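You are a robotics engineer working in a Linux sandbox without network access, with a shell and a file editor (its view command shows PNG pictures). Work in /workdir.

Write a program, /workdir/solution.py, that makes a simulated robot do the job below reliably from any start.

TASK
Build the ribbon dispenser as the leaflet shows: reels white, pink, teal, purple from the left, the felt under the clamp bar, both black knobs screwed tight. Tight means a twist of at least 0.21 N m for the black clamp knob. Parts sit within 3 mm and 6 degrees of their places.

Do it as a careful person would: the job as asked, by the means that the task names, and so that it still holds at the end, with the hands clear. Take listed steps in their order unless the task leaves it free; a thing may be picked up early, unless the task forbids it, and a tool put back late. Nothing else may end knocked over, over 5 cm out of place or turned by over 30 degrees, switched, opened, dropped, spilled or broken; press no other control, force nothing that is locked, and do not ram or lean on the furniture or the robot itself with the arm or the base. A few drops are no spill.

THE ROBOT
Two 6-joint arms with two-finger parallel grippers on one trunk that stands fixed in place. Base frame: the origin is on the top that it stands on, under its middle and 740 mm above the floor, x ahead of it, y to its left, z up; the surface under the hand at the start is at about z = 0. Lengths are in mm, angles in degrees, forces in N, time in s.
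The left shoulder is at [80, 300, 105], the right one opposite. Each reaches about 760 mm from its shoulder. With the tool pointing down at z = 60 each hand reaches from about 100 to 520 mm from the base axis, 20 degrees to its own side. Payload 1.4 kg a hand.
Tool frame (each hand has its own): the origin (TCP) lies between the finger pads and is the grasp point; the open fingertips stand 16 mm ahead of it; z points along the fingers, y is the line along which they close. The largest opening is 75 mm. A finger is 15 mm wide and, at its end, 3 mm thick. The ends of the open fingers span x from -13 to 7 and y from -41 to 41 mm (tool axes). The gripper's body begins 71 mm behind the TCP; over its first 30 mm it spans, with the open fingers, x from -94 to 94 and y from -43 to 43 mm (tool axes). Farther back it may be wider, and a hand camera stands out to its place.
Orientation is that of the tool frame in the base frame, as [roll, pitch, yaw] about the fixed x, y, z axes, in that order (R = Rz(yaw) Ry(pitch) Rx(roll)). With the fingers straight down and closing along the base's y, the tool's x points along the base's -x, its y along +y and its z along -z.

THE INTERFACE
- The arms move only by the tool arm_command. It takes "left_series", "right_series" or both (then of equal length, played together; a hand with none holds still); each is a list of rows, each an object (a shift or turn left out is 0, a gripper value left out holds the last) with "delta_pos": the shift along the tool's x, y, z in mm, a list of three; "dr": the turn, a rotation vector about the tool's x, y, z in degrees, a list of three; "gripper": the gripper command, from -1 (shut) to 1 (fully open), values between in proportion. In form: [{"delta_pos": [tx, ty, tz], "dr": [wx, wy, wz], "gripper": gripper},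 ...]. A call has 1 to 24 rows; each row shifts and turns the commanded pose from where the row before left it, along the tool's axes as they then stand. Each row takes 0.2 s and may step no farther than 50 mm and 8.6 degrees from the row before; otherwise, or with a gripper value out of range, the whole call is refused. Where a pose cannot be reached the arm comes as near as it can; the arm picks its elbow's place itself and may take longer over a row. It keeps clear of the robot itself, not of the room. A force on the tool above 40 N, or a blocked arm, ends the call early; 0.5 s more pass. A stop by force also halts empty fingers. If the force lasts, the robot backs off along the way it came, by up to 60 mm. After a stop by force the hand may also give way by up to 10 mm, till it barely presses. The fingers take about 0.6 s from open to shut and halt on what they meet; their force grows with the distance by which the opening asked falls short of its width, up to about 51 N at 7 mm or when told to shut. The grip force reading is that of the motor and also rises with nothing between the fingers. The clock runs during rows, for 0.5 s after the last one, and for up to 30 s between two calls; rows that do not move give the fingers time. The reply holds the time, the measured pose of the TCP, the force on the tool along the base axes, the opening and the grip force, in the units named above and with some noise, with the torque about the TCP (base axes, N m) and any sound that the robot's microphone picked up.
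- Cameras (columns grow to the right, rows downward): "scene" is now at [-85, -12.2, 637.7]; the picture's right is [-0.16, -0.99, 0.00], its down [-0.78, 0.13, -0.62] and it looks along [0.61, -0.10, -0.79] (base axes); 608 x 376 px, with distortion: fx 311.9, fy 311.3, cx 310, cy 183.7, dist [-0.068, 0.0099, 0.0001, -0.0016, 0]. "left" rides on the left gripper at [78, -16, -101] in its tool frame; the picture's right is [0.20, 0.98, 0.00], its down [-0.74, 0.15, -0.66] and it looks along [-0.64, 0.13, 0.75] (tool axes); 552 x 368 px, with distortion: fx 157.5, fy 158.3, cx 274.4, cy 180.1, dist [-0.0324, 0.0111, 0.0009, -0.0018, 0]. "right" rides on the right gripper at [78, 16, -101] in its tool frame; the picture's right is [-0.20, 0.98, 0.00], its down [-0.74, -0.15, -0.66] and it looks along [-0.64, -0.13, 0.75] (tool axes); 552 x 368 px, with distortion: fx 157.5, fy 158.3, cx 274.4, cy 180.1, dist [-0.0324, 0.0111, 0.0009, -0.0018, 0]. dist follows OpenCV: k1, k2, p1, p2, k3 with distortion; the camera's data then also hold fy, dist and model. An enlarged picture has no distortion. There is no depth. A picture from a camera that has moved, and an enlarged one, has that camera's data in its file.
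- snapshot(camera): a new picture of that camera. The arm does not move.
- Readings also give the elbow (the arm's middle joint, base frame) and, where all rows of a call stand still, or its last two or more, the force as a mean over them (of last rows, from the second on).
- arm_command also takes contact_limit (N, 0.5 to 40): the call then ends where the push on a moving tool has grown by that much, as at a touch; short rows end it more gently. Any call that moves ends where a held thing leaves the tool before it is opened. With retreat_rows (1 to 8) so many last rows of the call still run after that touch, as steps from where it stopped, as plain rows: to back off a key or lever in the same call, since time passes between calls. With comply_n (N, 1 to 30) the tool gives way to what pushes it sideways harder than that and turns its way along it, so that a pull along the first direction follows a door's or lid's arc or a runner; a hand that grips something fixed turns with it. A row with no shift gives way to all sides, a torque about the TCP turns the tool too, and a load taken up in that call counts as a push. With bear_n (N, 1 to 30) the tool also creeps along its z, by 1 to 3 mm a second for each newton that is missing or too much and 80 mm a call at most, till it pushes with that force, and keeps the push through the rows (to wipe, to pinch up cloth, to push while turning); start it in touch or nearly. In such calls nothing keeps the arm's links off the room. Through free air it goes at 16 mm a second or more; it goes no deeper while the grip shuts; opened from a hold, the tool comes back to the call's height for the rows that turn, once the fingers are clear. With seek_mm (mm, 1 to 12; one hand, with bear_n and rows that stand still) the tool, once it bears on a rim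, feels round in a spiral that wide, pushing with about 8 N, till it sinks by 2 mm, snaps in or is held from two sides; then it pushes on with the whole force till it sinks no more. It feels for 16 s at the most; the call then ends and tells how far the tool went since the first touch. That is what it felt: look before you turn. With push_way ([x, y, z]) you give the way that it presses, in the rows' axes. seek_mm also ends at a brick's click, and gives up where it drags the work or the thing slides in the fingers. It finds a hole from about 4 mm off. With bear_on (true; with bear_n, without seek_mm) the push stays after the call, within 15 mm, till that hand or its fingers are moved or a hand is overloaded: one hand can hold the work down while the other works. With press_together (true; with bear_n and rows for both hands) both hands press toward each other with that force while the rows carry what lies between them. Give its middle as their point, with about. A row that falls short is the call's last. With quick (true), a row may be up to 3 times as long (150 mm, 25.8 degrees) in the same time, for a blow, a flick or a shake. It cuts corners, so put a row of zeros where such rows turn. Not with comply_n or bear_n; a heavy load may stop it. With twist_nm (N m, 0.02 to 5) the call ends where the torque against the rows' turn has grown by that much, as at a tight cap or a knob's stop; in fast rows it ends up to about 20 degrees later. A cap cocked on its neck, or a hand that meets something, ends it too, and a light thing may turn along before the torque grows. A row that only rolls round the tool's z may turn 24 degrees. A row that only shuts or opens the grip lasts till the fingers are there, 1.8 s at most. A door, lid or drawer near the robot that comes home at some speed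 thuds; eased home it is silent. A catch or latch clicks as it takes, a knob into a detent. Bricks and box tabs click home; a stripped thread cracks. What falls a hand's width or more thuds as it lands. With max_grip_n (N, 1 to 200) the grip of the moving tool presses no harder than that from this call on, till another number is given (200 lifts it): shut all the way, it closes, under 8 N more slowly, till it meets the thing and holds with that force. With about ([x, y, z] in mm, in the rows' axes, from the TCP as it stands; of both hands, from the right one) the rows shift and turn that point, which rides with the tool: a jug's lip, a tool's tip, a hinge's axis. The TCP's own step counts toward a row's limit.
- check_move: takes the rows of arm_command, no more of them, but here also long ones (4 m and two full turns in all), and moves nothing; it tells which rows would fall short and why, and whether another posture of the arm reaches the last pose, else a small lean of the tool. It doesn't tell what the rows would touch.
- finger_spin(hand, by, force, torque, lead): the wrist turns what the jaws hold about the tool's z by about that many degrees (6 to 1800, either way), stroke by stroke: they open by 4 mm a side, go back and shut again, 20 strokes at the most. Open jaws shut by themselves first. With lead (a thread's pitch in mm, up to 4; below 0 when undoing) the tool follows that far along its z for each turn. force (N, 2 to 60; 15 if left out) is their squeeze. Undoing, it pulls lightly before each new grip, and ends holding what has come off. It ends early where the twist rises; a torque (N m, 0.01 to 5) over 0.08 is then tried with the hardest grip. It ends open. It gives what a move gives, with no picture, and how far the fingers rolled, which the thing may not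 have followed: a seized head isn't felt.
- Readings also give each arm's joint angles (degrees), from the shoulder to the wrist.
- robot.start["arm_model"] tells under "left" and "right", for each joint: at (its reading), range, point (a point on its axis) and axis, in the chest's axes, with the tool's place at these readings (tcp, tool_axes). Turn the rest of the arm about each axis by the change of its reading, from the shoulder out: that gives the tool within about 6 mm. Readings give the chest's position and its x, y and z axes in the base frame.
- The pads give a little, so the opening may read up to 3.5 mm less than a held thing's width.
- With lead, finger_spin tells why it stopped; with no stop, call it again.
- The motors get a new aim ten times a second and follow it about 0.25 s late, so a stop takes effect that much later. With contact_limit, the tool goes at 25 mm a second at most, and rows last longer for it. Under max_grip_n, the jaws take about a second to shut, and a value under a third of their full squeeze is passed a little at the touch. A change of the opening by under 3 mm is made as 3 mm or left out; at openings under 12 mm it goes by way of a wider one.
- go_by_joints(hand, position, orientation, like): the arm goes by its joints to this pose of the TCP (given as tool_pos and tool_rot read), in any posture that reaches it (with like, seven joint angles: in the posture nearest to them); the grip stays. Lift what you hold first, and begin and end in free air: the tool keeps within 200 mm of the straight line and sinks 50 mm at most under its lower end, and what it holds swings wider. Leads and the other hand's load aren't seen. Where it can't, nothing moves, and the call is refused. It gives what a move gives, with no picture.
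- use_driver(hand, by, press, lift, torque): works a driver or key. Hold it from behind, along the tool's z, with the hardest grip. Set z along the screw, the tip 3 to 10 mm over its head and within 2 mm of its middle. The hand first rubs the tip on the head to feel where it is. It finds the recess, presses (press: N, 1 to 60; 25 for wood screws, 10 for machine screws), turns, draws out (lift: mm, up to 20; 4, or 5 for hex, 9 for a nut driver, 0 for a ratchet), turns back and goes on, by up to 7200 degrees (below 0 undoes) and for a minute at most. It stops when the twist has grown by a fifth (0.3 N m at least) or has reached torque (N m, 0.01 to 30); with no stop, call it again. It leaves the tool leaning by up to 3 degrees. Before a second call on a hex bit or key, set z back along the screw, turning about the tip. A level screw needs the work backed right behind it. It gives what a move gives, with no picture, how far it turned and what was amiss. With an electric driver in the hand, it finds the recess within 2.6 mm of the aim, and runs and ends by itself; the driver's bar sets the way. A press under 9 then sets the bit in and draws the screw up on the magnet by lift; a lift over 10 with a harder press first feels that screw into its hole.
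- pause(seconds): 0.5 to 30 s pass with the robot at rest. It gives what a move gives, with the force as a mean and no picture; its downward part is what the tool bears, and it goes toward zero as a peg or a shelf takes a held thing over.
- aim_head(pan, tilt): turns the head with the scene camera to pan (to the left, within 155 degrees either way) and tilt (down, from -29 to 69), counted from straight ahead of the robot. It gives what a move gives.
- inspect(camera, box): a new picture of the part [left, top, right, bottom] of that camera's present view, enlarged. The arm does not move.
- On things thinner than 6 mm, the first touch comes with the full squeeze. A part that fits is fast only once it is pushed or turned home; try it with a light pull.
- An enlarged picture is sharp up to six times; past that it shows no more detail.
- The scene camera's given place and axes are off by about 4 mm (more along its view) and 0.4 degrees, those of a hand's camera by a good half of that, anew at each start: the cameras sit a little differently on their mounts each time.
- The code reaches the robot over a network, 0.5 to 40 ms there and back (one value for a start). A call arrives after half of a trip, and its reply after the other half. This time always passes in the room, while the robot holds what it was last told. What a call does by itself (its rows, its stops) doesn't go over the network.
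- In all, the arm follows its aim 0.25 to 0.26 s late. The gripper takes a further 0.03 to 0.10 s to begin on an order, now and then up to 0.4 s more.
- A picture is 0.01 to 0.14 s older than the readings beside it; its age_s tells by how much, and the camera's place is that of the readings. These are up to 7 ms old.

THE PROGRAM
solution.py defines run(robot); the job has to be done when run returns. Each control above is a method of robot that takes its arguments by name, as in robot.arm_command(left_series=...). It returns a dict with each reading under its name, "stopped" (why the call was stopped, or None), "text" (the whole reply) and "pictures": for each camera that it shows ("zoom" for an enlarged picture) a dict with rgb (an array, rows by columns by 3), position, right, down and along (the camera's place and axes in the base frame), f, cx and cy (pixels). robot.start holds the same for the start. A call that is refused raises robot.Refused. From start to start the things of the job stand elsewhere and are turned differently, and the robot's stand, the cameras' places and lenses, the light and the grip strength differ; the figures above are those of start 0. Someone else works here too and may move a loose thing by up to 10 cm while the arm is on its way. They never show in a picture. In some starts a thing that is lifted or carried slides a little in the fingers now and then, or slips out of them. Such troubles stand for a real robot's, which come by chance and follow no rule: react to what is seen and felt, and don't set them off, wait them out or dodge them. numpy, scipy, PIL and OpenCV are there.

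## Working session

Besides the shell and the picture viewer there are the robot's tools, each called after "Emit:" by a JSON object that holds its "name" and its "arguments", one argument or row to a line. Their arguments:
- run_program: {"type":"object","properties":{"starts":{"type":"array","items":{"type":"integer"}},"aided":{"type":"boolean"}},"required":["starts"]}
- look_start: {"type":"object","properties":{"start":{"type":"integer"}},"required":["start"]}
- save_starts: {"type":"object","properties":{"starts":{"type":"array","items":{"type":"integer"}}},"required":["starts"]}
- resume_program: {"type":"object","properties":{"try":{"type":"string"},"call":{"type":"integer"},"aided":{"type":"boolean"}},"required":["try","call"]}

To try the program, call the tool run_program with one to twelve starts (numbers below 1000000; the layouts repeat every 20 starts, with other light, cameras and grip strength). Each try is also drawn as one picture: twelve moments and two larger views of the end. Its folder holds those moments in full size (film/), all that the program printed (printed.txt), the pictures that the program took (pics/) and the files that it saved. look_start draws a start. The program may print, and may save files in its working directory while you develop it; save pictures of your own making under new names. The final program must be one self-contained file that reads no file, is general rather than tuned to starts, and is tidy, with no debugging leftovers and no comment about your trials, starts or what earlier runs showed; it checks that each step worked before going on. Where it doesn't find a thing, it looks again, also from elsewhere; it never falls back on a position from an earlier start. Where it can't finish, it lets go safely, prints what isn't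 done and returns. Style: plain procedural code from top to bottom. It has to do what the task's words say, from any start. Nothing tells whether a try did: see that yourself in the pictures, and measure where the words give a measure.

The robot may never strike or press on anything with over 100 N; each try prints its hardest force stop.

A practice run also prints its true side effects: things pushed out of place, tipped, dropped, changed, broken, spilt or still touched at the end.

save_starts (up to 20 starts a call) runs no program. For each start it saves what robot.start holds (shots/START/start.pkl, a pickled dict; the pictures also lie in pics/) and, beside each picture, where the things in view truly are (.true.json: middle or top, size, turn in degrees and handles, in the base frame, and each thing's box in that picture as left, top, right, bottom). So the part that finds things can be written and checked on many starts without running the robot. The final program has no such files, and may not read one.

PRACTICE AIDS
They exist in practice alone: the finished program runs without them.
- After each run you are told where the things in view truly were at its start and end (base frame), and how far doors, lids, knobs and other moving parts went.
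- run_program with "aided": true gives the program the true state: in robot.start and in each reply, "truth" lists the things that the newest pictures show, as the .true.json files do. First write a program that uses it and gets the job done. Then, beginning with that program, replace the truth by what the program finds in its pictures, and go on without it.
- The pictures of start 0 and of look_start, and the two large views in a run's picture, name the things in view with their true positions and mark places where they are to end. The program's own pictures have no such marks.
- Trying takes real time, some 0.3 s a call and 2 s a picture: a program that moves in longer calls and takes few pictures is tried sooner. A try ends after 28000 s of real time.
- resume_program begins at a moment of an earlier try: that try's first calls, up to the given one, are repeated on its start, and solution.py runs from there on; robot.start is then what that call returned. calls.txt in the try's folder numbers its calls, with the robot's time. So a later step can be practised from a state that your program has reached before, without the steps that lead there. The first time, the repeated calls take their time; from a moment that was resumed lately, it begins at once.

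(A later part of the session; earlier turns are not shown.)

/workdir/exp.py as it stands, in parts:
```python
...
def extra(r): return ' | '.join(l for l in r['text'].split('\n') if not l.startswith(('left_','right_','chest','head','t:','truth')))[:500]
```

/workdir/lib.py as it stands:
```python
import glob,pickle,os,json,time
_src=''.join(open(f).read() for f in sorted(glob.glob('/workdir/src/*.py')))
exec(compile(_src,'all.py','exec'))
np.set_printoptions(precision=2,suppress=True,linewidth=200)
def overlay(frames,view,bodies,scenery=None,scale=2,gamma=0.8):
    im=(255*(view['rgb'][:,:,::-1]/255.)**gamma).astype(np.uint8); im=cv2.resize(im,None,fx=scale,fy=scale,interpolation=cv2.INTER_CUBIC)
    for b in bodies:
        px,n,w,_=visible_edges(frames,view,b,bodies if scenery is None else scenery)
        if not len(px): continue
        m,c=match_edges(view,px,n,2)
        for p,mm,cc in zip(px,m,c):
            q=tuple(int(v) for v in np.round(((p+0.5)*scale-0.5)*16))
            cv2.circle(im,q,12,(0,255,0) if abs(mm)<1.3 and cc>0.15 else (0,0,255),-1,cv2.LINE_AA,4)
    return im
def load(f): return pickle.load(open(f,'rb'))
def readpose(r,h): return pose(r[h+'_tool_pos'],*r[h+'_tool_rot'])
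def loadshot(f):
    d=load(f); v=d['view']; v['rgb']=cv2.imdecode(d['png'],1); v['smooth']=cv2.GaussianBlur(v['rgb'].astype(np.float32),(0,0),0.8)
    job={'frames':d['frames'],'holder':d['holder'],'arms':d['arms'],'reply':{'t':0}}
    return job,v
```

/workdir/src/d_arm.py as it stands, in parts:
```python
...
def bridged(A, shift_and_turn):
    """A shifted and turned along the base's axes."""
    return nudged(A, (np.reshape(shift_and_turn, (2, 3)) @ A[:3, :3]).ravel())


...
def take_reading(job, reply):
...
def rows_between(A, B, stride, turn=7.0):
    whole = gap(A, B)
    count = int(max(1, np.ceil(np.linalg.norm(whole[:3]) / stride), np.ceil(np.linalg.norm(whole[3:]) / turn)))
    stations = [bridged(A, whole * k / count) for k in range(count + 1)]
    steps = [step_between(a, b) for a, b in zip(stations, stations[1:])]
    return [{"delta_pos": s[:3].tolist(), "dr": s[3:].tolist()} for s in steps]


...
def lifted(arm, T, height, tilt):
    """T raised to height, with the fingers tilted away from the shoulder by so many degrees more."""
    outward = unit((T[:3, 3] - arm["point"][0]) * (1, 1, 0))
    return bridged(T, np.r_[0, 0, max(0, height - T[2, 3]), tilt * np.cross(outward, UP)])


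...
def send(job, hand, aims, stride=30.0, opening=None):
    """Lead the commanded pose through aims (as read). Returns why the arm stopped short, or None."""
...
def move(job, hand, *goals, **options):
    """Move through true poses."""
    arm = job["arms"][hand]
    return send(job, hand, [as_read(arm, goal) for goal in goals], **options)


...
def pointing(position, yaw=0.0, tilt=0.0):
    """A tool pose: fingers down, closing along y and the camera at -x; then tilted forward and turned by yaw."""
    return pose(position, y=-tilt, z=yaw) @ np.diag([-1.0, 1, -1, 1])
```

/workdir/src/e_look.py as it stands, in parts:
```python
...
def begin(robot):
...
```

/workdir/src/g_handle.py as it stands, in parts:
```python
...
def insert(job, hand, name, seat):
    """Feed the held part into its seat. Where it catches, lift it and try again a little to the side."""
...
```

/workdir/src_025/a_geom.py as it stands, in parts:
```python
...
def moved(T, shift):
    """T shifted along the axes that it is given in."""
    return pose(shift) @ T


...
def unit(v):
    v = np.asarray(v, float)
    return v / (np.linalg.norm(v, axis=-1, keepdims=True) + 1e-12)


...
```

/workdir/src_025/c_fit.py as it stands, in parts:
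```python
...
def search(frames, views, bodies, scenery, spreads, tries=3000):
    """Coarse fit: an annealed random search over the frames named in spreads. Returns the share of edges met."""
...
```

```bash
cd /workdir; cat > solution.py <<'EOF'
import sys; sys.path.insert(0,'/workdir')
from exp import *
import lib
def run(robot):
    job=begin(robot); rng=np.random.default_rng(0); out=[]
    for hand in SIDE:
        start=job['frames'][hand]; move(job,hand,moved(start,(-20,0,170-start[2,3])))
    for hand,P in [('left',pointing((260,-36,150),-90,5)),('left',pointing((358,-150,150),0,40)),('right',pointing((260,44,150),40,5))]:
        arm=job['arms'][hand]
        send(job,hand,[P])
        across=unit(np.cross(UP,P[:3,3]-arm['point'][0])); outw=np.cross(across,UP)
        def S(u,a=0,r=0,rot=(0,0,0)): return np.r_[u*UP+a*across+r*outw,rot]
        variants={
         'none':([],4,4),
         's10':([S(10,4,0,(1.5,1.5,2)),S(10)],4,4),
         's25':([S(25,8,0,(1.5,1.5,2)),S(25)],10,4),
         's25r':([S(25,8,8,(2,2,3)),S(25)],10,4),
         's40':([S(40,12,0,(2,2,4)),S(40)],12,5),
         's40slow':([S(40,12,0,(2,2,4)),S(40),S(10)],12,2),
         'demag':([S(14,8,8,(2,2,3)),S(-9,-6,-6,(-1.5,-1.5,-2)),S(7,4,4,(1,1,1.5)),S(-5,-3,-3,(-.7,-.7,-1)),S(3,2,2,(.4,.4,.6)),S(-2,-1,-1)],6,4)}
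        for name,(detour,fast,slow) in variants.items():
            L=[];D=[]
            for k in range(7):
                aim=bridged(P,np.r_[rng.uniform(-2,2,3),rng.uniform(-.4,.4,3)])
                rows=[]; a=arm['aim']
                for st in detour: b=bridged(aim,st); rows+=rows_between(a,b,fast); a=b
                rows+=rows_between(a,aim,slow)
                for i in range(0,len(rows),24): take_reading(job,robot.arm_command(**{hand+'_series':rows[i:i+24]}))
                arm['aim']=aim; l=gap(arm['read'],aim); L.append(l)
                if k>=4:
                    send(job,hand,[moved(aim,(0,0,-10))],slow); D.append(gap(arm['read'],arm['aim'])-l); send(job,hand,[aim],8)
            L=np.array(L); D=np.array(D)
            print(hand,round(P[0,3]),f'{name:8s}','z',round(L[:,2].mean(),1),'sd',L.std(axis=0)[[0,1,2,5]].round(1),'dip',D.mean(axis=0)[:3].round(1),np.abs(D[:,:2]).max().round(1),file=open('res.txt','a'))
        send(job,hand,[pointing((300,300*SIDE[hand],170),0,10)])
EOF
```

```text
(no output)
```

Emit:
{"name": "run_program", "arguments": {
  "starts": [42,53]
}}

```text
start 42: the program ran to its end; ended at 290 s after 283 calls; force stops 0; side effects: none; picture: runs/027_start42/film.png
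truly, at the start (base frame, mm): wooden upright middle [326.0, 324.0, 47.0], turned -85.0 degrees; wooden upright middle [330.0, 278.0, 47.0], turned -85.0 degrees; wooden upright middle [334.0, 232.0, 47.0], turned -85.0 degrees; wooden upright middle [338.0, 186.0, 47.0], turned -85.0 degrees; wooden upright middle [342.0, 140.0, 47.0], turned -85.0 degrees; white lace reel middle [325.0, -325.0, 34.0], turned 0.0 degrees; teal ribbon reel middle [325.0, -415.0, 34.0], turned 0.0 degrees; purple ribbon reel middle [225.0, -325.0, 34.0], turned 0.0 degrees; green felt strip middle [190.0, 219.0, 19.0], turned -85.0 degrees; silver clamp bar middle [245.0, 224.0, 20.0], turned -85.0 degrees; black clamp knob middle [129.0, -247.0, 7.0], turned 57.0 degrees; black clamp knob middle [306.0, -246.0, 15.0], turned 47.0 degrees; board of uprights middle [279.0, 227.0, 8.0], turned -85.0 degrees; small pink lace top middle [552.0, 277.0, 31.0], its own corners (two of the hem, then the upper outer ends) [[568.0, 350.0, 10.0], [616.0, 185.0, 2.0], [547.0, 252.0, 1.0], [533.0, 273.0, 1.0]], the middle of its top edge [612.0, 247.0, 2.0], 15% lying open; board of reels middle [275.0, -345.0, 7.0], turned -90.0 degrees; green shorts middle [546.0, -388.0, 37.0], its own corners (two of the hem, then the upper outer ends) [[508.0, -364.0, 1.0], [527.0, -450.0, 2.0], [577.0, -412.0, 2.0], [592.0, -363.0, 1.0]], the middle of its top edge [638.0, -382.0, 6.0], 24% lying open
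truly, at the end (base frame, mm): wooden upright middle [326.0, 324.0, 47.0], turned -85.0 degrees; wooden upright middle [330.0, 278.0, 47.0], turned -85.0 degrees; wooden upright middle [334.0, 232.0, 47.0], turned -85.0 degrees; wooden upright middle [338.0, 186.0, 47.0], turned -85.0 degrees; wooden upright middle [342.0, 140.0, 47.0], turned -85.0 degrees; white lace reel middle [325.0, -325.0, 34.0], turned 0.0 degrees; pink ribbon reel middle [225.0, -415.0, 34.0], turned 0.0 degrees; teal ribbon reel middle [325.0, -415.0, 34.0], turned 0.0 degrees; purple ribbon reel middle [225.0, -325.0, 34.0], turned 0.0 degrees; green felt strip middle [190.0, 219.0, 19.0], turned -85.0 degrees; silver clamp bar middle [245.0, 224.0, 20.0], turned -85.0 degrees; black clamp knob middle [129.0, -247.0, 7.0], turned 57.0 degrees; black clamp knob middle [306.0, -246.0, 15.0], turned 47.0 degrees; dispenser leaflet middle [529.0, -65.0, 133.0], turned -91.0 degrees; board of uprights middle [279.0, 227.0, 8.0], turned -85.0 degrees; dispenser base middle [264.0, -60.0, 25.0], turned -90.0 degrees

start 53: the program ran to its end; ended at 305 s after 281 calls; force stops 0; side effects: none; picture: runs/027_start53/film.png
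truly, at the start (base frame, mm): wooden upright middle [383.0, 322.0, 47.0], turned -85.0 degrees; wooden upright middle [387.0, 276.0, 47.0], turned -85.0 degrees; wooden upright middle [391.0, 231.0, 47.0], turned -85.0 degrees; wooden upright middle [395.0, 185.0, 47.0], turned -85.0 degrees; wooden upright middle [399.0, 139.0, 47.0], turned -85.0 degrees; white lace reel middle [378.0, -334.0, 34.0], turned -2.0 degrees; pink ribbon reel middle [275.0, -421.0, 34.0], turned -2.0 degrees; teal ribbon reel middle [375.0, -424.0, 34.0], turned -2.0 degrees; purple ribbon reel middle [278.0, -331.0, 34.0], turned -2.0 degrees; green felt strip middle [247.0, 217.0, 19.0], turned -85.0 degrees; silver clamp bar middle [301.0, 222.0, 20.0], turned -85.0 degrees; black clamp knob middle [240.0, -257.0, 15.0], turned 155.0 degrees; black clamp knob middle [383.0, -272.0, 15.0], turned -154.0 degrees; board of uprights middle [336.0, 226.0, 8.0], turned -85.0 degrees; board of reels middle [327.0, -353.0, 7.0], turned -92.0 degrees; small pink lace top middle [602.0, 277.0, 31.0], its own corners (two of the hem, then the upper outer ends) [[618.0, 350.0, 10.0], [666.0, 185.0, 2.0], [597.0, 252.0, 1.0], [583.0, 273.0, 1.0]], the middle of its top edge [662.0, 247.0, 2.0], 15% lying open
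truly, at the end (base frame, mm): wooden upright middle [383.0, 322.0, 47.0], turned -85.0 degrees; wooden upright middle [387.0, 276.0, 47.0], turned -85.0 degrees; wooden upright middle [391.0, 231.0, 47.0], turned -85.0 degrees; wooden upright middle [395.0, 185.0, 47.0], turned -85.0 degrees; wooden upright middle [399.0, 139.0, 47.0], turned -85.0 degrees; white lace reel middle [378.0, -334.0, 34.0], turned -2.0 degrees; pink ribbon reel middle [275.0, -421.0, 34.0], turned -2.0 degrees; teal ribbon reel middle [375.0, -424.0, 34.0], turned -2.0 degrees; purple ribbon reel middle [278.0, -331.0, 34.0], turned -2.0 degrees; green felt strip middle [247.0, 217.0, 19.0], turned -85.0 degrees; silver clamp bar middle [301.0, 222.0, 20.0], turned -85.0 degrees; black clamp knob middle [240.0, -257.0, 15.0], turned 155.0 degrees; black clamp knob middle [383.0, -272.0, 15.0], turned -154.0 degrees; dispenser base middle [314.0, -60.0, 25.0], turned -90.0 degrees; board of reels middle [327.0, -353.0, 7.0], turned -92.0 degrees; dispenser leaflet middle [582.0, -60.0, 133.0], turned -89.0 degrees
```

```bash
cd /workdir; printf "import sys; sys.path.insert(0,'/workdir')\nfrom exp import *\n" > /tmp/stub.py; cp solution.py exp_stroke.py; cp /tmp/stub.py solution.py; paste runs/027_start42/res.txt <(cut -d' ' -f3- runs/027_start53/res.txt | cut -c9-)
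```

```text
left 260 none     z 0.4 sd [0.7 0.6 1.5 0.2] dip [ 0.2  0.8 -0.3] 1.4	 z 1.0 sd [0.5 0.6 0.8 0.1] dip [-0.7 -0.5  2. ] 1.2
left 260 s10      z -6.4 sd [0.7 1.9 2.2 0.7] dip [ 0.2 -0.6  1.5] 1.6	 z 1.1 sd [1.3 2.4 4.2 0.2] dip [-0.1  0.9 -0.4] 1.2
left 260 s25      z -21.6 sd [1.2 3.4 4.1 0.7] dip [-0.9 -0.   1.4] 1.3	 z -18.1 sd [1.5 2.8 4.3 0.7] dip [-0.1  0.1  2.3] 0.8
left 260 s25r     z -40.2 sd [2.4 1.  2.7 0.5] dip [-0.7  1.4  0.7] 2.0	 z -36.8 sd [2.  1.2 2.7 0.5] dip [-0.7  0.7  2.4] 1.1
left 260 s40      z -61.2 sd [1.5 4.  7.6 0.9] dip [-1.2  1.6  2. ] 2.1	 z -56.9 sd [1.6 3.6 6.9 0.9] dip [-1.3  1.9  1.8] 2.1
left 260 s40slow  z -92.1 sd [1.6 4.7 8.6 1. ] dip [-1.2  1.6  1.1] 2.5	 z -87.0 sd [1.2 4.6 8.7 1. ] dip [-1.7  2.9  0.4] 3.5
left 260 demag    z -114.7 sd [3.3 3.6 3.6 1.1] dip [-2.3  3.5  0.7] 4.0	 z -104.6 sd [3.2 2.5 3.7 1. ] dip [-2.1  3.3  0.8] 3.7
left 358 none     z -53.1 sd [0.7 0.9 3.6 0.2] dip [-1.6  1.5  4.4] 2.4	 z -152.3 sd [1.2 0.6 1.2 0.1] dip [-3.6  4.4  1.8] 5.1
left 358 s10      z -59.9 sd [0.5 6.2 6.4 1.3] dip [-2.9  3.7 -2.3] 6.3	 z -152.6 sd [0.5 1.  5.8 0.3] dip [-3.3  3.6 -1.3] 4.6
left 358 s25      z -91.4 sd [ 1.2  8.1 10.5  0.9] dip [-3.5  3.3 -2.5] 4.0	 z -145.1 sd [0.9 0.6 1.2 0.1] dip [-3.4  3.3 -1.4] 3.8
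left 358 s25r     z -129.9 sd [1.6 5.2 6.9 1.1] dip [-3.2  3.9 -0.7] 5.3	 z -175.5 sd [0.8 5.2 9.4 1.2] dip [-3.5  4.2  4.4] 4.8
left 358 s40      z -171.2 sd [ 2.3 10.2 12.7  1.3] dip [-4.1  4.7 -1.1] 5.6	 z -214.4 sd [ 4.1 14.  11.2  1.4] dip [-5.8  5.8  4.6] 6.7
left 358 s40slow  z -215.7 sd [ 4.  12.8 10.8  1.5] dip [-4.8  3.8 -0.5] 6.8	 z -253.2 sd [ 5.7 12.7  9.6  1.4] dip [-5.1  4.4 -1.3] 6.4
left 358 demag    z -244.3 sd [2.4 6.2 5.1 1.1] dip [-5.2  4.3 -1.4] 5.8	 z -278.0 sd [1.3 7.1 3.9 1. ] dip [-5.3  5.  -2. ] 5.9
right 260 none     z 1.0 sd [0.7 0.2 1.1 0.2] dip [-0.2 -0.3  0.9] 0.8	 z 0.5 sd [0.7 0.5 0.8 0.1] dip [-0.7 -0.4  1.5] 1.5
right 260 s10      z 2.8 sd [0.9 0.6 2.5 0.2] dip [-0.6 -1.   1.7] 2.2	 z -20.3 sd [ 6.3  1.2 10.1  2.7] dip [-0.1 -1.6  0.4] 2.4
right 260 s25      z -22.4 sd [ 5.2  1.5 11.3  1. ] dip [ 0.1 -2.   0.8] 2.9	 z -56.3 sd [ 3.6  3.2 10.9  0.9] dip [ 0.3 -2.5  0. ] 3.2
right 260 s25r     z -65.3 sd [ 2.1  1.4 10.4  1.4] dip [ 0.4 -3.5  2. ] 4.6	 z -98.2 sd [1.7 1.9 9.7 1.1] dip [ 0.2 -4.2  0.1] 4.7
right 260 s40      z -111.6 sd [ 3.9  5.1 12.1  1.5] dip [-0.2 -4.6 -0.6] 5.7	 z -139.1 sd [ 2.7  7.4 10.2  1.2] dip [-0.1 -5.  -0.9] 6.4
right 260 s40slow  z -157.7 sd [ 3.6  7.  11.1  1.4] dip [-0.3 -5.1 -1. ] 6.1	 z -177.5 sd [2.5 7.6 9.  1.1] dip [ 0.8 -6.  -2.5] 6.7
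right 260 demag    z -195.7 sd [5.4 2.3 8.3 2.1] dip [ 0.6 -6.6 -1.5] 7.7	 z -208.8 sd [3.5 2.3 6.6 1.5] dip [ 1.6 -7.9 -4.5] 8.7
```

```bash
cd /workdir; cat > solution.py <<'EOF'
import sys; sys.path.insert(0,'/workdir')
from exp import *
def run(robot):
    job=begin(robot); hand='left'; arm=job['arms'][hand]
    start=job['frames'][hand]; move(job,hand,moved(start,(-20,0,170-start[2,3])))
    send(job,hand,[pointing((300,100,150),0,0)])
    f=open('res.txt','w')
    def go(rows):
        r=take_reading(job,robot.arm_command(left_series=rows)); return r
    def R(x=0,y=0,z=0,n=1,dr=(0,0,0)): return [{'delta_pos':[x,y,z],'dr':list(dr)}]*n
    for name,rows,n in [('zero',R(),4),('up25down',R(z=-8.333,n=3)+R(z=25/7,n=7),6),('zero',R(),3),('down25up',R(z=8.333,n=3)+R(z=-25/7,n=7),6),('up25down even',R(z=-5,n=5)+R(z=5,n=5),6),
                        ('up wait down',R(z=-5,n=5)+R(n=4)+R(z=5,n=5),5),('up down wait',R(z=-5,n=5)+R(z=5,n=5)+R(n=4),5),
                        ('down2',R(z=2),10),('up2',R(z=-2),10),('down8',R(z=4,n=2),5),('up8',R(z=-4,n=2),5),('y1',R(y=1),8),('-y1',R(y=-1),8),('x.5',R(x=.5),8),('-x.5',R(x=-.5),8),
                        ('turn',R(dr=(1.5,1.5,2))+R(dr=(-1.5,-1.5,-2)),5)]:
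        P=[]; last=arm['read']
        for k in range(n):
            r=go(rows); P.append(gap(last,arm['read'])); last=arm['read']
        P=np.array(P)
        print(name,'\n  x',P[:,0].round(1),'y',P[:,1].round(1),'\n  z',P[:,2].round(1),extra(r),file=f,flush=True)
EOF
```

```text
(no output)
```

Emit:
{"name": "run_program", "arguments": {
  "starts": [42]
}}

```text
start 42: the program ran to its end; ended at 91 s after 104 calls; force stops 0; side effects: none; picture: runs/028_start42/film.png
truly, at the start (base frame, mm): wooden upright middle [326.0, 324.0, 47.0], turned -85.0 degrees; wooden upright middle [330.0, 278.0, 47.0], turned -85.0 degrees; wooden upright middle [334.0, 232.0, 47.0], turned -85.0 degrees; wooden upright middle [338.0, 186.0, 47.0], turned -85.0 degrees; wooden upright middle [342.0, 140.0, 47.0], turned -85.0 degrees; white lace reel middle [325.0, -325.0, 34.0], turned 0.0 degrees; teal ribbon reel middle [325.0, -415.0, 34.0], turned 0.0 degrees; purple ribbon reel middle [225.0, -325.0, 34.0], turned 0.0 degrees; green felt strip middle [190.0, 219.0, 19.0], turned -85.0 degrees; silver clamp bar middle [245.0, 224.0, 20.0], turned -85.0 degrees; black clamp knob middle [129.0, -247.0, 7.0], turned 57.0 degrees; black clamp knob middle [306.0, -246.0, 15.0], turned 47.0 degrees; board of uprights middle [279.0, 227.0, 8.0], turned -85.0 degrees; small pink lace top middle [552.0, 277.0, 31.0], its own corners (two of the hem, then the upper outer ends) [[568.0, 350.0, 10.0], [616.0, 185.0, 2.0], [547.0, 252.0, 1.0], [533.0, 273.0, 1.0]], the middle of its top edge [612.0, 247.0, 2.0], 15% lying open; board of reels middle [275.0, -345.0, 7.0], turned -90.0 degrees; green shorts middle [546.0, -388.0, 37.0], its own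 corners (two of the hem, then the upper outer ends) [[508.0, -364.0, 1.0], [527.0, -450.0, 2.0], [577.0, -412.0, 2.0], [592.0, -363.0, 1.0]], the middle of its top edge [638.0, -382.0, 6.0], 24% lying open
truly, at the end (base frame, mm): wooden upright middle [326.0, 324.0, 47.0], turned -85.0 degrees; wooden upright middle [330.0, 278.0, 47.0], turned -85.0 degrees; wooden upright middle [334.0, 232.0, 47.0], turned -85.0 degrees; wooden upright middle [338.0, 186.0, 47.0], turned -85.0 degrees; wooden upright middle [342.0, 140.0, 47.0], turned -85.0 degrees; white lace reel middle [325.0, -325.0, 34.0], turned 0.0 degrees; teal ribbon reel middle [325.0, -415.0, 34.0], turned 0.0 degrees; purple ribbon reel middle [225.0, -325.0, 34.0], turned 0.0 degrees; green felt strip middle [190.0, 219.0, 19.0], turned -85.0 degrees; silver clamp bar middle [245.0, 224.0, 20.0], turned -85.0 degrees; black clamp knob middle [129.0, -247.0, 7.0], turned 57.0 degrees; black clamp knob middle [306.0, -246.0, 15.0], turned 47.0 degrees; board of reels middle [275.0, -345.0, 7.0], turned -90.0 degrees; green shorts middle [546.0, -388.0, 37.0], its own corners (two of the hem, then the upper outer ends) [[508.0, -364.0, 1.0], [527.0, -450.0, 2.0], [577.0, -412.0, 2.0], [592.0, -363.0, 1.0]], the middle of its top edge [638.0, -382.0, 6.0], 24% lying open; board of uprights middle [279.0, 227.0, 8.0], turned -85.0 degrees; dispenser base middle [264.0, -60.0, 25.0], turned -90.0 degrees
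```

```bash
cd /workdir; cat runs/028_start42/res.txt
```

```text
zero 
  x [0.  0.1 0.  0. ] y [0.2 0.  0.  0. ] 
  z [0.2 0.  0.  0. ] left joints allow a turn about the tool's z of: [160.0, -80.0]
up25down 
  x [ 0.7 -0.2  0.  -0.5  0.3 -0.2] y [ 0.1  0.8 -0.4 -0.1  0.3 -0.1] 
  z [15.8  0.3  0.4  0.5  1.2 -0.2] left hand out of reach, approached as far as the arm can: row 1 (row 1: joint 4 at its end (1 is at the shoulder); short by 7.0 mm and 0.0 degrees) | left joints allow a turn about the tool's z of: [20.0, -80.0]
zero 
  x [0. 0. 0.] y [-0.1  0.   0.1] 
  z [0. 0. 0.] left joints allow a turn about the tool's z of: [20.0, -80.0]
down25up 
  x [ 0.   0.3 -1.7  0.5  1.4 -1.3] y [-0.8  0.5  1.  -0.5 -0.1  0.3] 
  z [ 2.4 -0.2  0.1 -0.3  0.3  0. ] left joints allow a turn about the tool's z of: [0.0, -80.0]
up25down even 
  x [-0.2 -0.8  0.2 -0.3 -0.4 -1.2] y [-0.3  0.1  0.2  1.5 -0.3 -0.3] 
  z [ 0.1  0.8  1.6  2.9 -0.1  2. ] left hand out of reach, approached as far as the arm can: row 1 (row 1: joint 4 at its end (1 is at the shoulder); short by 4.0 mm and 0.0 degrees) | left joints allow a turn about the tool's z of: [20.0, -80.0]
up wait down 
  x [ 1.  -0.8 -1.3 -0.1 -0.2] y [1.1 0.  0.9 0.1 0.2] 
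  z [0.2 2.2 2.2 0.1 1.9] left hand out of reach, approached as far as the arm can: row 1 (row 1: joint 4 at its end (1 is at the shoulder); short by 4.0 mm and 0.0 degrees) | left joints allow a turn about the tool's z of: [20.0, -80.0]
up down wait 
  x [ 0.  -1.3 -0.3 -0.2 -0.7] y [0.1 0.3 1.2 0.1 0. ] 
  z [0.  2.3 2.  0.  1.9] left hand out of reach, approached as far as the arm can: row 1 (row 1: joint 4 at its end (1 is at the shoulder); short by 5.0 mm and 0.0 degrees) | left joints allow a turn about the tool's z of: [20.0, -80.0]
down2 
  x [-0.3  0.6 -0.1 -1.1  0.6  0.1  0.1  0.4  0.3 -1. ] y [-0.7  1.   0.3 -0.9  0.4 -0.2  0.1 -0.7  0.   0.6] 
  z [-2.1 -2.1 -2.4 -1.4 -1.4 -1.6 -2.3 -1.9 -1.8 -1.7] left joints allow a turn about the tool's z of: [160.0, -80.0]
up2 
  x [ 0.  -0.5  1.   0.2 -0.5 -0.1  0.   0.3 -0.5 -0.3] y [ 0.3 -0.4  1.2 -0.5  0.2  0.3 -0.2 -0.5  0.1  0.3] 
  z [0.2 2.5 2.  1.9 1.7 3.1 3.  2.1 1.3 1.8] left joints allow a turn about the tool's z of: [160.0, -80.0]
down8 
  x [ 1.1  0.5  1.2  0.2 -1.1] y [ 0.3 -1.6  0.2 -0.7  0. ] 
  z [-8.3 -6.7 -8.7 -8.2 -8.6] left joints allow a turn about the tool's z of: [160.0, -80.0]
up8 
  x [-0.2  0.4 -0.1 -1.1 -0.9] y [-0.4  0.4  1.2  0.2  0. ] 
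  z [6.4 9.7 8.  8.3 8.4] left joints allow a turn about the tool's z of: [20.0, -80.0]
y1 
  x [ 0.3  0.2  0.3 -0.7 -0.5  0.   0.   1.1] y [0.9 0.4 0.9 1.6 0.3 1.5 0.8 1.3] 
  z [ 0.2  0.  -0.5 -0.8  0.1  0.2  0.2  0.1] left joints allow a turn about the tool's z of: [160.0, -80.0]
-y1 
  x [-0.4 -0.1 -0.3 -0.5 -0.8 -0.3  0.1  0.9] y [-0.3 -0.2 -0.6 -1.3 -1.2 -1.1  0.  -0.9] 
  z [-0.6  0.  -0.1  0.6  0.2  1.   0.   0. ] left joints allow a turn about the tool's z of: [30.0, -80.0]
x.5 
  x [-0.2  0.1 -0.5  0.  -0.1 -1.5  0.1 -0.8] y [-0.6  0.  -0.9  0.   0.1  0.3  0.1 -0.1] 
  z [ 0.2 -0.1 -0.1  0.  -0.3 -1.4  0.   0.2] left joints allow a turn about the tool's z of: [160.0, -80.0]
-x.5 
  x [0.2 0.  0.8 0.  0.  0.  0.8 1.5] y [ 0.1  0.   0.6  0.  -0.1  0.  -0.5 -0.9] 
  z [ 0.   0.1  0.4  0.1 -0.1  0.1 -0.4  1.3] left joints allow a turn about the tool's z of: [30.0, -80.0]
turn 
  x [ 0.7  0.4 -0.7 -0.1 -0.7] y [ 0.5 -0.8  0.5  0.1 -0.9] 
  z [-0.2 -1.   0.   0.3  0.5] left joints allow a turn about the tool's z of: [20.0, -80.0]
```

```bash
cd /workdir; cat > solution.py <<'EOF'
import sys; sys.path.insert(0,'/workdir')
from exp import *
def run(robot):
    job=begin(robot); rng=np.random.default_rng(0); f=open('res.txt','w')
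    for hand in SIDE:
        start=job['frames'][hand]; move(job,hand,moved(start,(-20,0,150-start[2,3])),pointing((280,300*SIDE[hand],150),0,15))
    for hand,P in [('left',pointing((211,-40,72),-90,5)),('left',pointing((308,-140,95),0,40)),('right',pointing((211,0,85),40,5))]:
        arm=job['arms'][hand]
        send(job,hand,[lifted(arm,P,150,15),moved(P,(0,0,25))]); print('arrive',gap(arm['read'],arm['aim'])[:3].round(1),file=f)
        z=[]
        for k in range(3): take_reading(job,robot.pause(seconds=2)); z.append(gap(arm['read'],arm['aim'])[2])
        for k in range(7): send(job,hand,[moved(arm['aim'],(0,0,-5))],5); z.append(gap(arm['read'],arm['aim'])[2])
        for k in range(7): send(job,hand,[moved(arm['aim'],(0,0,5))],5); z.append(gap(arm['read'],arm['aim'])[2])
        print(np.round(z,1),file=f)
        across=unit(np.cross(UP,P[:3,3]-arm['point'][0])); outw=np.cross(across,UP)
        def S(u,a=0,r=0,rot=(0,0,0)): return np.r_[u*UP+a*across+r*outw,rot]
        variants={
         'none':([],4,4),
         's10':([S(10,4,0,(1.5,1.5,2)),S(10)],4,4),
         's10n':([S(10,4,0),S(10)],4,4),
         's22':([S(22,8,0),S(22)],10,4),
         's22slow':([S(22,8,0),S(22),S(6)],10,1.2),
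         'demag':([S(12,6,6),S(-8,-5,-5),S(6,4,4),S(-4,-3,-3),S(3,2,2),S(-2,-1,-1)],6,4)}
        for name,(detour,fast,slow) in variants.items():
            L=[];D=[];bad=0
            for k in range(8):
                aim=bridged(P,np.r_[rng.uniform(-1.5,1.5,3),rng.uniform(-.3,.3,3)])
                rows=[]; a=arm['aim']
                for st in detour: b=bridged(aim,st); rows+=rows_between(a,b,fast); a=b
                rows+=rows_between(a,aim,slow)
                for i in range(0,len(rows),24): r=take_reading(job,robot.arm_command(**{hand+'_series':rows[i:i+24]})); bad+='out of reach' in r['text']
                arm['aim']=aim; l=gap(arm['read'],aim); L.append(l)
                if k>=3:
                    send(job,hand,[moved(aim,(0,0,-9))],slow); D.append(gap(arm['read'],arm['aim'])-l); send(job,hand,[aim],8)
            L=np.array(L); D=np.array(D)
            print(hand,round(P[0,3]),f'{name:8s}','z',round(L[:,2].mean(),1),'sd',L.std(axis=0)[[0,1,2,5]].round(1),'dip',D.mean(axis=0)[:3].round(1),'sd',D.std(axis=0)[:3].round(1),bad or '',file=f,flush=True)
        send(job,hand,[lifted(arm,P,150,15),pointing((280,300*SIDE[hand],150),0,15)])
EOF
```

```text
(no output)
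```

Emit:
{"name": "run_program", "arguments": {
  "starts": [42,2]
}}

```text
start 42: the program ran to its end; ended at 627 s after 383 calls; force stops 0; side effects: none; picture: runs/029_start42/film.png
truly, at the start (base frame, mm): wooden upright middle [326.0, 324.0, 47.0], turned -85.0 degrees; wooden upright middle [330.0, 278.0, 47.0], turned -85.0 degrees; wooden upright middle [334.0, 232.0, 47.0], turned -85.0 degrees; wooden upright middle [338.0, 186.0, 47.0], turned -85.0 degrees; wooden upright middle [342.0, 140.0, 47.0], turned -85.0 degrees; white lace reel middle [325.0, -325.0, 34.0], turned 0.0 degrees; teal ribbon reel middle [325.0, -415.0, 34.0], turned 0.0 degrees; purple ribbon reel middle [225.0, -325.0, 34.0], turned 0.0 degrees; green felt strip middle [190.0, 219.0, 19.0], turned -85.0 degrees; silver clamp bar middle [245.0, 224.0, 20.0], turned -85.0 degrees; black clamp knob middle [129.0, -247.0, 7.0], turned 57.0 degrees; black clamp knob middle [306.0, -246.0, 15.0], turned 47.0 degrees; board of uprights middle [279.0, 227.0, 8.0], turned -85.0 degrees; small pink lace top middle [552.0, 277.0, 31.0], its own corners (two of the hem, then the upper outer ends) [[568.0, 350.0, 10.0], [616.0, 185.0, 2.0], [547.0, 252.0, 1.0], [533.0, 273.0, 1.0]], the middle of its top edge [612.0, 247.0, 2.0], 15% lying open; board of reels middle [275.0, -345.0, 7.0], turned -90.0 degrees; green shorts middle [546.0, -388.0, 37.0], its own corners (two of the hem, then the upper outer ends) [[508.0, -364.0, 1.0], [527.0, -450.0, 2.0], [577.0, -412.0, 2.0], [592.0, -363.0, 1.0]], the middle of its top edge [638.0, -382.0, 6.0], 24% lying open
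truly, at the end (base frame, mm): wooden upright middle [326.0, 324.0, 47.0], turned -85.0 degrees; wooden upright middle [330.0, 278.0, 47.0], turned -85.0 degrees; wooden upright middle [334.0, 232.0, 47.0], turned -85.0 degrees; wooden upright middle [338.0, 186.0, 47.0], turned -85.0 degrees; wooden upright middle [342.0, 140.0, 47.0], turned -85.0 degrees; white lace reel middle [325.0, -325.0, 34.0], turned 0.0 degrees; pink ribbon reel middle [225.0, -415.0, 34.0], turned 0.0 degrees; teal ribbon reel middle [325.0, -415.0, 34.0], turned 0.0 degrees; purple ribbon reel middle [225.0, -325.0, 34.0], turned 0.0 degrees; green felt strip middle [190.0, 219.0, 19.0], turned -85.0 degrees; silver clamp bar middle [245.0, 224.0, 20.0], turned -85.0 degrees; black clamp knob middle [129.0, -247.0, 7.0], turned 57.0 degrees; black clamp knob middle [306.0, -246.0, 15.0], turned 47.0 degrees; board of reels middle [275.0, -345.0, 7.0], turned -90.0 degrees; board of uprights middle [279.0, 227.0, 8.0], turned -85.0 degrees; dispenser base middle [264.0, -60.0, 25.0], turned -90.0 degrees

start 2: the program ran to its end; ended at 635 s after 383 calls; force stops 0; side effects: none; picture: runs/029_start2/film.png
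truly, at the start (base frame, mm): wooden upright middle [326.0, 324.0, 47.0], turned -85.0 degrees; wooden upright middle [330.0, 278.0, 47.0], turned -85.0 degrees; wooden upright middle [334.0, 232.0, 47.0], turned -85.0 degrees; wooden upright middle [338.0, 186.0, 47.0], turned -85.0 degrees; wooden upright middle [342.0, 140.0, 47.0], turned -85.0 degrees; white lace reel middle [325.0, -325.0, 34.0], turned 0.0 degrees; teal ribbon reel middle [325.0, -415.0, 34.0], turned 0.0 degrees; purple ribbon reel middle [225.0, -325.0, 34.0], turned 0.0 degrees; green felt strip middle [190.0, 219.0, 19.0], turned -85.0 degrees; silver clamp bar middle [245.0, 224.0, 20.0], turned -85.0 degrees; black clamp knob middle [129.0, -247.0, 7.0], turned 57.0 degrees; black clamp knob middle [306.0, -246.0, 15.0], turned 47.0 degrees; board of uprights middle [279.0, 227.0, 8.0], turned -85.0 degrees; small pink lace top middle [552.0, 277.0, 31.0], its own corners (two of the hem, then the upper outer ends) [[568.0, 350.0, 10.0], [616.0, 185.0, 2.0], [547.0, 252.0, 1.0], [533.0, 273.0, 1.0]], the middle of its top edge [612.0, 247.0, 2.0], 15% lying open; board of reels middle [275.0, -345.0, 7.0], turned -90.0 degrees; green shorts middle [546.0, -388.0, 37.0], its own corners (two of the hem, then the upper outer ends) [[508.0, -364.0, 1.0], [527.0, -450.0, 2.0], [577.0, -412.0, 2.0], [592.0, -363.0, 1.0]], the middle of its top edge [638.0, -382.0, 6.0], 24% lying open
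truly, at the end (base frame, mm): wooden upright middle [326.0, 324.0, 47.0], turned -85.0 degrees; wooden upright middle [330.0, 278.0, 47.0], turned -85.0 degrees; wooden upright middle [334.0, 232.0, 47.0], turned -85.0 degrees; wooden upright middle [338.0, 186.0, 47.0], turned -85.0 degrees; wooden upright middle [342.0, 140.0, 47.0], turned -85.0 degrees; white lace reel middle [325.0, -325.0, 34.0], turned 0.0 degrees; pink ribbon reel middle [225.0, -415.0, 34.0], turned 0.0 degrees; teal ribbon reel middle [325.0, -415.0, 34.0], turned 0.0 degrees; purple ribbon reel middle [225.0, -325.0, 34.0], turned 0.0 degrees; green felt strip middle [190.0, 219.0, 19.0], turned -85.0 degrees; silver clamp bar middle [245.0, 224.0, 20.0], turned -85.0 degrees; black clamp knob middle [129.0, -247.0, 7.0], turned 57.0 degrees; black clamp knob middle [306.0, -246.0, 15.0], turned 47.0 degrees; board of reels middle [275.0, -345.0, 7.0], turned -90.0 degrees; board of uprights middle [279.0, 227.0, 8.0], turned -85.0 degrees; dispenser base middle [264.0, -60.0, 25.0], turned -90.0 degrees
```

```bash
cd /workdir; cat runs/029_start*/res.txt; cp solution.py exp_stroke.py; cp /tmp/stub.py solution.py
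```

```text
arrive [-1.  -0.6 -1.2]
[-1.5 -1.5 -1.5 -3.2 -3.  -3.9 -3.  -3.6 -3.7 -2.6 -0.3  0.2  1.5  1.3  2.4  2.4  2.2]
left 211 none     z -0.6 sd [0.7 0.6 1.2 0.1] dip [ 0.7  0.1 -1.7] sd [0.4 1.1 1.2] 
left 211 s10      z 0.3 sd [0.4 0.2 0.6 0.1] dip [-0.2  0.3 -1.5] sd [0.4 0.3 0.4] 
left 211 s10n     z -2.1 sd [0.5 0.6 0.9 0.1] dip [-0.2  0.2 -0.7] sd [0.4 0.5 0.7] 
left 211 s22      z -1.7 sd [0.2 0.4 1.1 0.2] dip [ 0.2  0.  -0.2] sd [0.3 0.4 0.6] 
left 211 s22slow  z -0.4 sd [0.4 0.4 0.8 0.2] dip [ 0.  -0.2  0.1] sd [0.3 0.2 1.1] 
left 211 demag    z 2.3 sd [0.3 0.7 0.6 0.1] dip [ 0.1  0.6 -3. ] sd [0.5 0.5 0.4] 
arrive [ 0.2 -2.7 -1.1]
[-0.7 -0.7 -0.7  0.   0.6  4.2  3.2  3.   2.2  2.6  3.8  1.3  0.9 -0.9 -0.5 -0.8 -0.4]
left 308 none     z 0.9 sd [0.6 0.5 1.7 0.2] dip [-0.2 -0.8 -0.2] sd [0.8 0.5 1.3] 
left 308 s10      z 3.4 sd [0.3 0.3 0.5 0.1] dip [ 0.1 -0.1 -1.2] sd [0.5 0.3 0.5] 
left 308 s10n     z 0.2 sd [0.6 0.3 1.8 0.2] dip [ 0.5  0.7 -0. ] sd [0.6 0.5 1.3] 
left 308 s22      z 1.0 sd [0.7 0.6 1.  0.1] dip [-0.1 -0.   0.3] sd [0.3 0.9 1.7] 
left 308 s22slow  z 0.7 sd [0.5 0.4 0.9 0.1] dip [0.2 0.1 0.7] sd [0.4 0.5 1.2] 
left 308 demag    z 1.8 sd [0.4 0.4 0.6 0.1] dip [ 0.4  0.3 -1.4] sd [0.2 0.3 0.5] 
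arrive [-0.1  1.  -0.8]
[-0.9 -1.  -1.  -2.5 -3.  -2.1 -2.  -2.5 -1.9 -1.9  0.8  1.5  2.5  3.4  3.1  3.5  2.6]
right 211 none     z 0.5 sd [0.4 0.6 1.2 0.1] dip [ 0.6 -0.3 -2.2] sd [0.3 0.9 0.9] 
right 211 s10      z -2.3 sd [0.6 0.3 1.  0.1] dip [ 0.  0. -0.] sd [0.5 0.7 1.5] 
right 211 s10n     z -2.9 sd [0.2 0.4 1.1 0.1] dip [ 0.   0.3 -0.5] sd [0.3 0.2 0.7] 
right 211 s22      z -1.7 sd [0.4 0.3 0.9 0.1] dip [ 0.   0.2 -0.4] sd [0.4 0.3 0.6] 
right 211 s22slow  z -0.9 sd [0.6 0.4 1.  0.1] dip [-0.3  0.2 -0.5] sd [0.8 0.4 0.9] 
right 211 demag    z 1.5 sd [0.4 0.3 0.5 0.1] dip [-0.6 -0.4 -3.1] sd [0.4 0.3 0.3] 
arrive [-0.9 -3.  -3.3]
[-3.3 -3.4 -3.4 -4.7 -3.  -3.6 -3.7 -2.8 -2.5 -2.8 -0.6  0.2  2.   3.3  3.9  3.1  1.5]
left 211 none     z -1.5 sd [0.6 0.9 1.5 0.1] dip [ 0.4 -0.7 -1.4] sd [0.5 0.7 0.8] 
left 211 s10      z 0.1 sd [0.6 0.2 0.9 0.1] dip [ 0.2 -0.5 -0.3] sd [0.5 0.3 0.5] 
left 211 s10n     z -2.3 sd [1.  0.7 0.7 0.2] dip [ 0.1  0.2 -0.5] sd [0.9 0.8 0.7] 
left 211 s22      z -1.7 sd [0.7 0.9 1.3 0.1] dip [-0.   0.  -0.4] sd [0.3 0.7 0.5] 
left 211 s22slow  z -0.4 sd [0.7 0.4 0.6 0.2] dip [ 0.5 -0.2 -0.2] sd [0.8 0.4 1.1] 
left 211 demag    z 1.9 sd [0.6 0.9 1.3 0.1] dip [-0.1  0.  -1.7] sd [0.4 0.5 0.7] 
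arrive [ 0.9 -1.  -2.7]
[-2.2 -2.  -2.   0.3  1.5  0.5  4.7  3.2  3.5  2.2  3.5  3.3  3.2  3.   0.1  0.9 -2.2]
left 308 none     z 1.7 sd [0.5 0.7 1.7 0.1] dip [ 0.8  0.  -0.9] sd [0.7 1.3 2. ] 
left 308 s10      z 3.1 sd [0.5 0.5 0.7 0.1] dip [-0.2  0.1 -1.3] sd [0.5 0.4 0.8] 
left 308 s10n     z 1.0 sd [0.6 0.8 2.3 0.2] dip [0.2 0.2 0.6] sd [0.6 0.9 1.2] 
left 308 s22      z 2.1 sd [0.5 0.4 0.9 0.1] dip [ 0.4  0.9 -1.4] sd [0.3 0.5 0.6] 
left 308 s22slow  z 1.0 sd [0.4 0.4 1.8 0.1] dip [-0.5  0.5 -0.9] sd [0.4 1.  1.3] 
left 308 demag    z 3.4 sd [0.5 0.4 1.6 0.1] dip [ 0.2 -0.2 -1.3] sd [0.2 0.6 1. ] 
arrive [ 0.7  0.2 -1.3]
[-1.4 -1.4 -1.5 -3.9 -3.1 -3.3 -3.1 -1.5 -1.4 -2.7  0.9  1.7  1.2  3.2  2.1  2.5  2. ]
right 211 none     z 0.4 sd [0.7 0.4 1.  0.1] dip [ 0.  -0.5 -2.2] sd [0.3 0.3 0.8] 
right 211 s10      z -2.7 sd [0.5 0.5 0.9 0.1] dip [0.1 0.  0.1] sd [0.2 0.6 1. ] 
right 211 s10n     z -2.3 sd [0.7 0.5 1.  0.1] dip [ 0.1  0.1 -0.6] sd [0.4 0.4 0.5] 
right 211 s22      z -1.9 sd [0.6 0.8 0.8 0.1] dip [ 0.2 -0.2 -0.4] sd [0.4 0.5 0.7] 
right 211 s22slow  z -0.4 sd [0.2 0.5 0.7 0.1] dip [ 0.1 -0.2 -0.6] sd [0.3 0.7 0.7] 
right 211 demag    z 0.9 sd [0.6 0.6 0.8 0.2] dip [-0.1 -0.1 -2.2] sd [0.6 0.7 0.5] 
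```

```bash
cd /workdir; python3 - <<'EOF'
import glob,re,numpy as np
for d in sorted(glob.glob('runs/026*')):
    prev=''; part=''; out=[]
    for l in open(d+'/log.txt'):
        w=l.split()
        if len(w)<2: continue
        if w[1]=='PLAN': part=w[2]
        if w[1]=='send':
            v=[np.array(x.split(),float) for x in re.findall(r'\[([-\d. ]+)\]',l)[:2]]
            F=re.search(r'F (\[.*?\])',l).group(1)
            if prev=='travel' and np.linalg.norm(v[1][:3])>6.5: out.append(f"{w[0]} {part} {w[2]} n{w[3]} {v[0].round()} {v[1][:3].round(1)} {F} {l.split(' w ')[1][:40].strip()}")
        prev=w[1]
    print(d); print('\n'.join('   '+o for o in out[:6]))
EOF
```

```text
runs/026_start20
   324.1 knob left n21 [129. 485. 149.] [5.9 4.8 0.8] [0.3, -1.3, -1.3] 42.1  ["left joints allow a turn about t
   356.5 knob right n25 [ 264. -166.  104.] [ 0.1  0.8 -9.5] [1.8, 0.9, 0.6] 42.2  ["right joints allow a turn about
   513.9 knob right n29 [ 246. -207.   95.] [16.9 42.6 -5.6] [-0.6, -1.3, -0.5] 42.6  ["right joints allow a turn about
   531.3 upright right n25 [ 142. -492.  149.] [-6.6  2.   1.2] [-1.1, 1.3, -2.2] 41.9  ["right joints allow a turn about
   730.4 white left n23 [126. 487. 151.] [ 9.5  2.7 -1.5] [-0.3, -1.4, -2.3] 20.3  ["left joints allow a turn about t
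   888.5 purple right n21 [ 142. -495.  150.] [-7.   5.   0.1] [0.8, 1.1, -1.0] 38.4  ["right joints allow a turn about
runs/026_start27
   395.1 knob left n21 [128. 487. 149.] [7.3 3.2 0.8] [0.3, -0.8, 0.1] 42.0  ["left joints allow a turn about t
   732.0 upright left n17 [389. 332. 116.] [ 5.4 -3.8 -1. ] [1.2, 0.6, 1.7] 28.2  ["left joints allow a turn about t
runs/026_start41
   310.5 knob left n21 [126. 484. 151.] [ 8.8  6.  -1.6] [0.3, -1.6, -0.4] 41.9  ["left joints allow a turn about t
   341.7 knob right n25 [ 259. -161.  100.] [-0.7  0.4 -7.2] [0.9, 1.1, 2.1] 41.5  ["right joints allow a turn about
   695.7 white left n23 [123. 484. 150.] [11.5  5.7 -0.3] [0.1, -1.5, -2.1] 20.2  ["left joints allow a turn about t
   711.6 white right n18 [329.   9. 157.] [ 7.3 -0.6  1.5] [-1.2, -2.5, -2.0] 29.2  ["right joints allow a turn about
   804.3 teal right n19 [ 388. -395.  112.] [-7.6 -2.6 -5.5] [2.3, 0.0, 3.4] 46.2  ["right joints allow a turn about
   841.9 purple right n15 [ 284. -320.  110.] [-6.2  1.2 -2.8] [0.9, 0.9, 1.4] 46.2  ["right joints allow a turn about
runs/026_start42
   48.2 felt left n16 [213. -41.  95.] [ -2.5  -2.8 -12.1] [3.4, -6.1, 8.6] 21.6  ["left joints allow a turn about t
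   291.3 felt right n27 [264. 102. 190.] [ 6.1 27.8 -0.3] [-5.1, -9.8, -7.4] 75.0  ["right joints allow a turn about
   300.7 felt right n27 [ 142. -457.  149.] [ -7.  -33.2   0.7] [-0.5, 4.1, -3.4] 75.0  ["right joints allow a turn about
   326.0 felt left n29 [147. 431. 177.] [ -8.3  58.1 -27.7] [0.8, -5.2, -3.8] 75.0  ["left joints allow a turn about t
   345.4 felt right n27 [264. 100. 191.] [ 5.2 29.1 -1.2] [-4.8, -8.3, -6.7] 75.0  ["right joints allow a turn about
   355.1 felt right n27 [ 139. -458.  153.] [ -3.5 -32.1  -2.5] [0.0, 4.8, -5.5] 75.0  ["right joints allow a turn about
runs/026_start43
   32.8 felt left n23 [169. 263. 101.] [  15.8 -102.4  -24.1] [0.7, 2.7, 2.5] 42.0  ["left hand out of reach, approach
   157.6 knob left n27 [139. 460. 147.] [-3.6 30.3  3.6] [0.5, -3.3, -3.3] 31.5  ["left joints allow a turn about t
   546.9 upright right n17 [341.  99. 111.] [ 6.5 -1.9  4.2] [6.4, 9.9, 3.5] 28.3  ["right joints allow a turn about
   588.8 upright left n17 [ 305. -161.   89.] [ 1.7 -0.9 11.3] [2.8, -7.4, 1.3] 11.2  ["left joints allow a turn about t
   626.0 upright left n17 [ 306. -117.   93.] [ 2.2 -1.4  6. ] [2.9, -5.4, 0.9] 11.2  ["left joints allow a turn about t
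runs/026_start46
   348.6 knob left n21 [125. 486. 149.] [9.8 3.8 1.1] [-0.7, -1.2, -2.3] 42.2  ["left joints allow a turn about t
   380.9 knob right n31 [ 255. -161.  106.] [ -0.3  -0.2 -13. ] [3.2, 1.7, 1.4] 41.5  ["right joints allow a turn about
   538.0 upright right n23 [ 142. -492.  148.] [-7.   2.4  2.7] [0.3, 2.0, -1.5] 42.0  ["right joints allow a turn about
   631.9 upright left n17 [380. 194. 114.] [ 6.1 -2.2  1.7] [6.8, -3.6, 3.7] 28.3  ["left joints allow a turn about t
   708.4 upright left n17 [383. 240. 112.] [ 7.8 -2.3  3.6] [0.0, 0.8, 1.3] 28.3  ["left joints allow a turn about t
   741.7 upright left n17 [386. 288. 112.] [ 9.9 -4.5  3.6] [1.3, -0.4, 1.3] 28.3  ["left joints allow a turn about t
runs/026_start49
   151.4 bar left n15 [288. 108.  89.] [ -32.6 -188.7   -6.2] [1.0, -2.6, 0.9] 0.0 stopped in row 7 (left hand): the he
   266.3 knob right n27 [258.  -5.  99.] [-0.3  2.8 -6.2] [3.5, 5.1, 0.6] 41.9  ["right joints allow a turn about
   421.9 knob right n21 [ 433. -259.   69.] [-6.9 -4.4 -0.3] [4.2, 1.4, 1.3] 44.9  ["right joints allow a turn about
   433.8 knob right n16 [ 255. -202.   83.] [-6.9 -0.6 -1.2] [1.0, -0.4, 0.0] 25.0  ["right joints allow a turn about
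   476.0 knob right n29 [ 264. -210.  103.] [-6.4  0.5 -9.7] [1.8, 2.8, 1.9] 41.9  ["right joints allow a turn about
   744.5 upright left n15 [ 352. -103.   96.] [ 2.  -2.8  6.9] [7.3, -12.3, 2.4] 11.3  ["left joints allow a turn about t
runs/026_start50
   112.7 knob left n27 [141. 460. 147.] [-5.6 30.1  3.6] [0.0, -5.1, -5.2] 31.4  ["left joints allow a turn about t
   148.8 knob right n27 [268. -59. 100.] [-1.2  1.1 -7.3] [-0.4, -0.2, -0.1] 42.0  ["right joints allow a turn about
   298.8 knob right n23 [ 337. -379.  170.] [-6.8 -1.2  0.1] [-1.0, 1.1, -1.6] 74.9  ["right joints allow a turn about
   304.8 knob right n13 [ 145. -495.  154.] [-9.7  4.8 -3.5] [-0.9, 0.8, -0.4] 74.9  ["right joints allow a turn about
   310.2 knob left n27 [ 265. -101.  194.] [  5.2 -29.5  -2.5] [-5.0, 8.3, -6.6] 74.9  ["left joints allow a turn about t
   320.5 knob left n27 [142. 461. 154.] [-6.8 29.5 -3.6] [0.3, -3.5, -3.9] 74.9  ["left joints allow a turn about t
runs/026_start53
   352.6 knob left n21 [121. 485. 148.] [14.2  5.4  1.5] [0.4, -0.6, -0.9] 41.8  ["left joints allow a turn about t
   532.2 upright right n27 [ 147. -477.  148.] [-12.4 -12.6   2.3] [2.6, 0.3, -2.7] 42.0  ["right joints allow a turn about
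   538.2 upright left n21 [407. 140. 118.] [ 5.9 -3.2 -2.6] [1.1, -0.2, 1.2] 27.7  ["left joints allow a turn about t
   641.6 upright left n29 [151. 408. 146.] [-15.1  81.4   4.5] [-0.1, -2.0, -1.8] 11.2  ["left joints allow a turn about t
   655.0 upright left n32 [315. -38. 171.] [  41.5 -112.6  -70.1] [-2.5, 5.6, -4.9] 11.2  ["left joints allow a turn about t
   692.2 upright left n17 [402. 186. 113.] [ 6.4 -4.4  1.7] [4.0, -3.0, 2.7] 28.1  ["left joints allow a turn about t
runs/026_start55
   330.1 knob left n21 [126. 487. 149.] [8.6 3.4 0.6] [0.0, -1.1, -0.7] 42.0  ["left joints allow a turn about t
   358.4 knob right n28 [ 255. -160.  105.] [  1.    0.6 -12.6] [0.9, 2.8, 2.2] 42.0  ["right joints allow a turn about
   702.6 white left n23 [127. 489. 152.] [ 7.8  1.4 -1.8] [2.0, 0.2, -0.8] 20.2  ["left joints allow a turn about t
```

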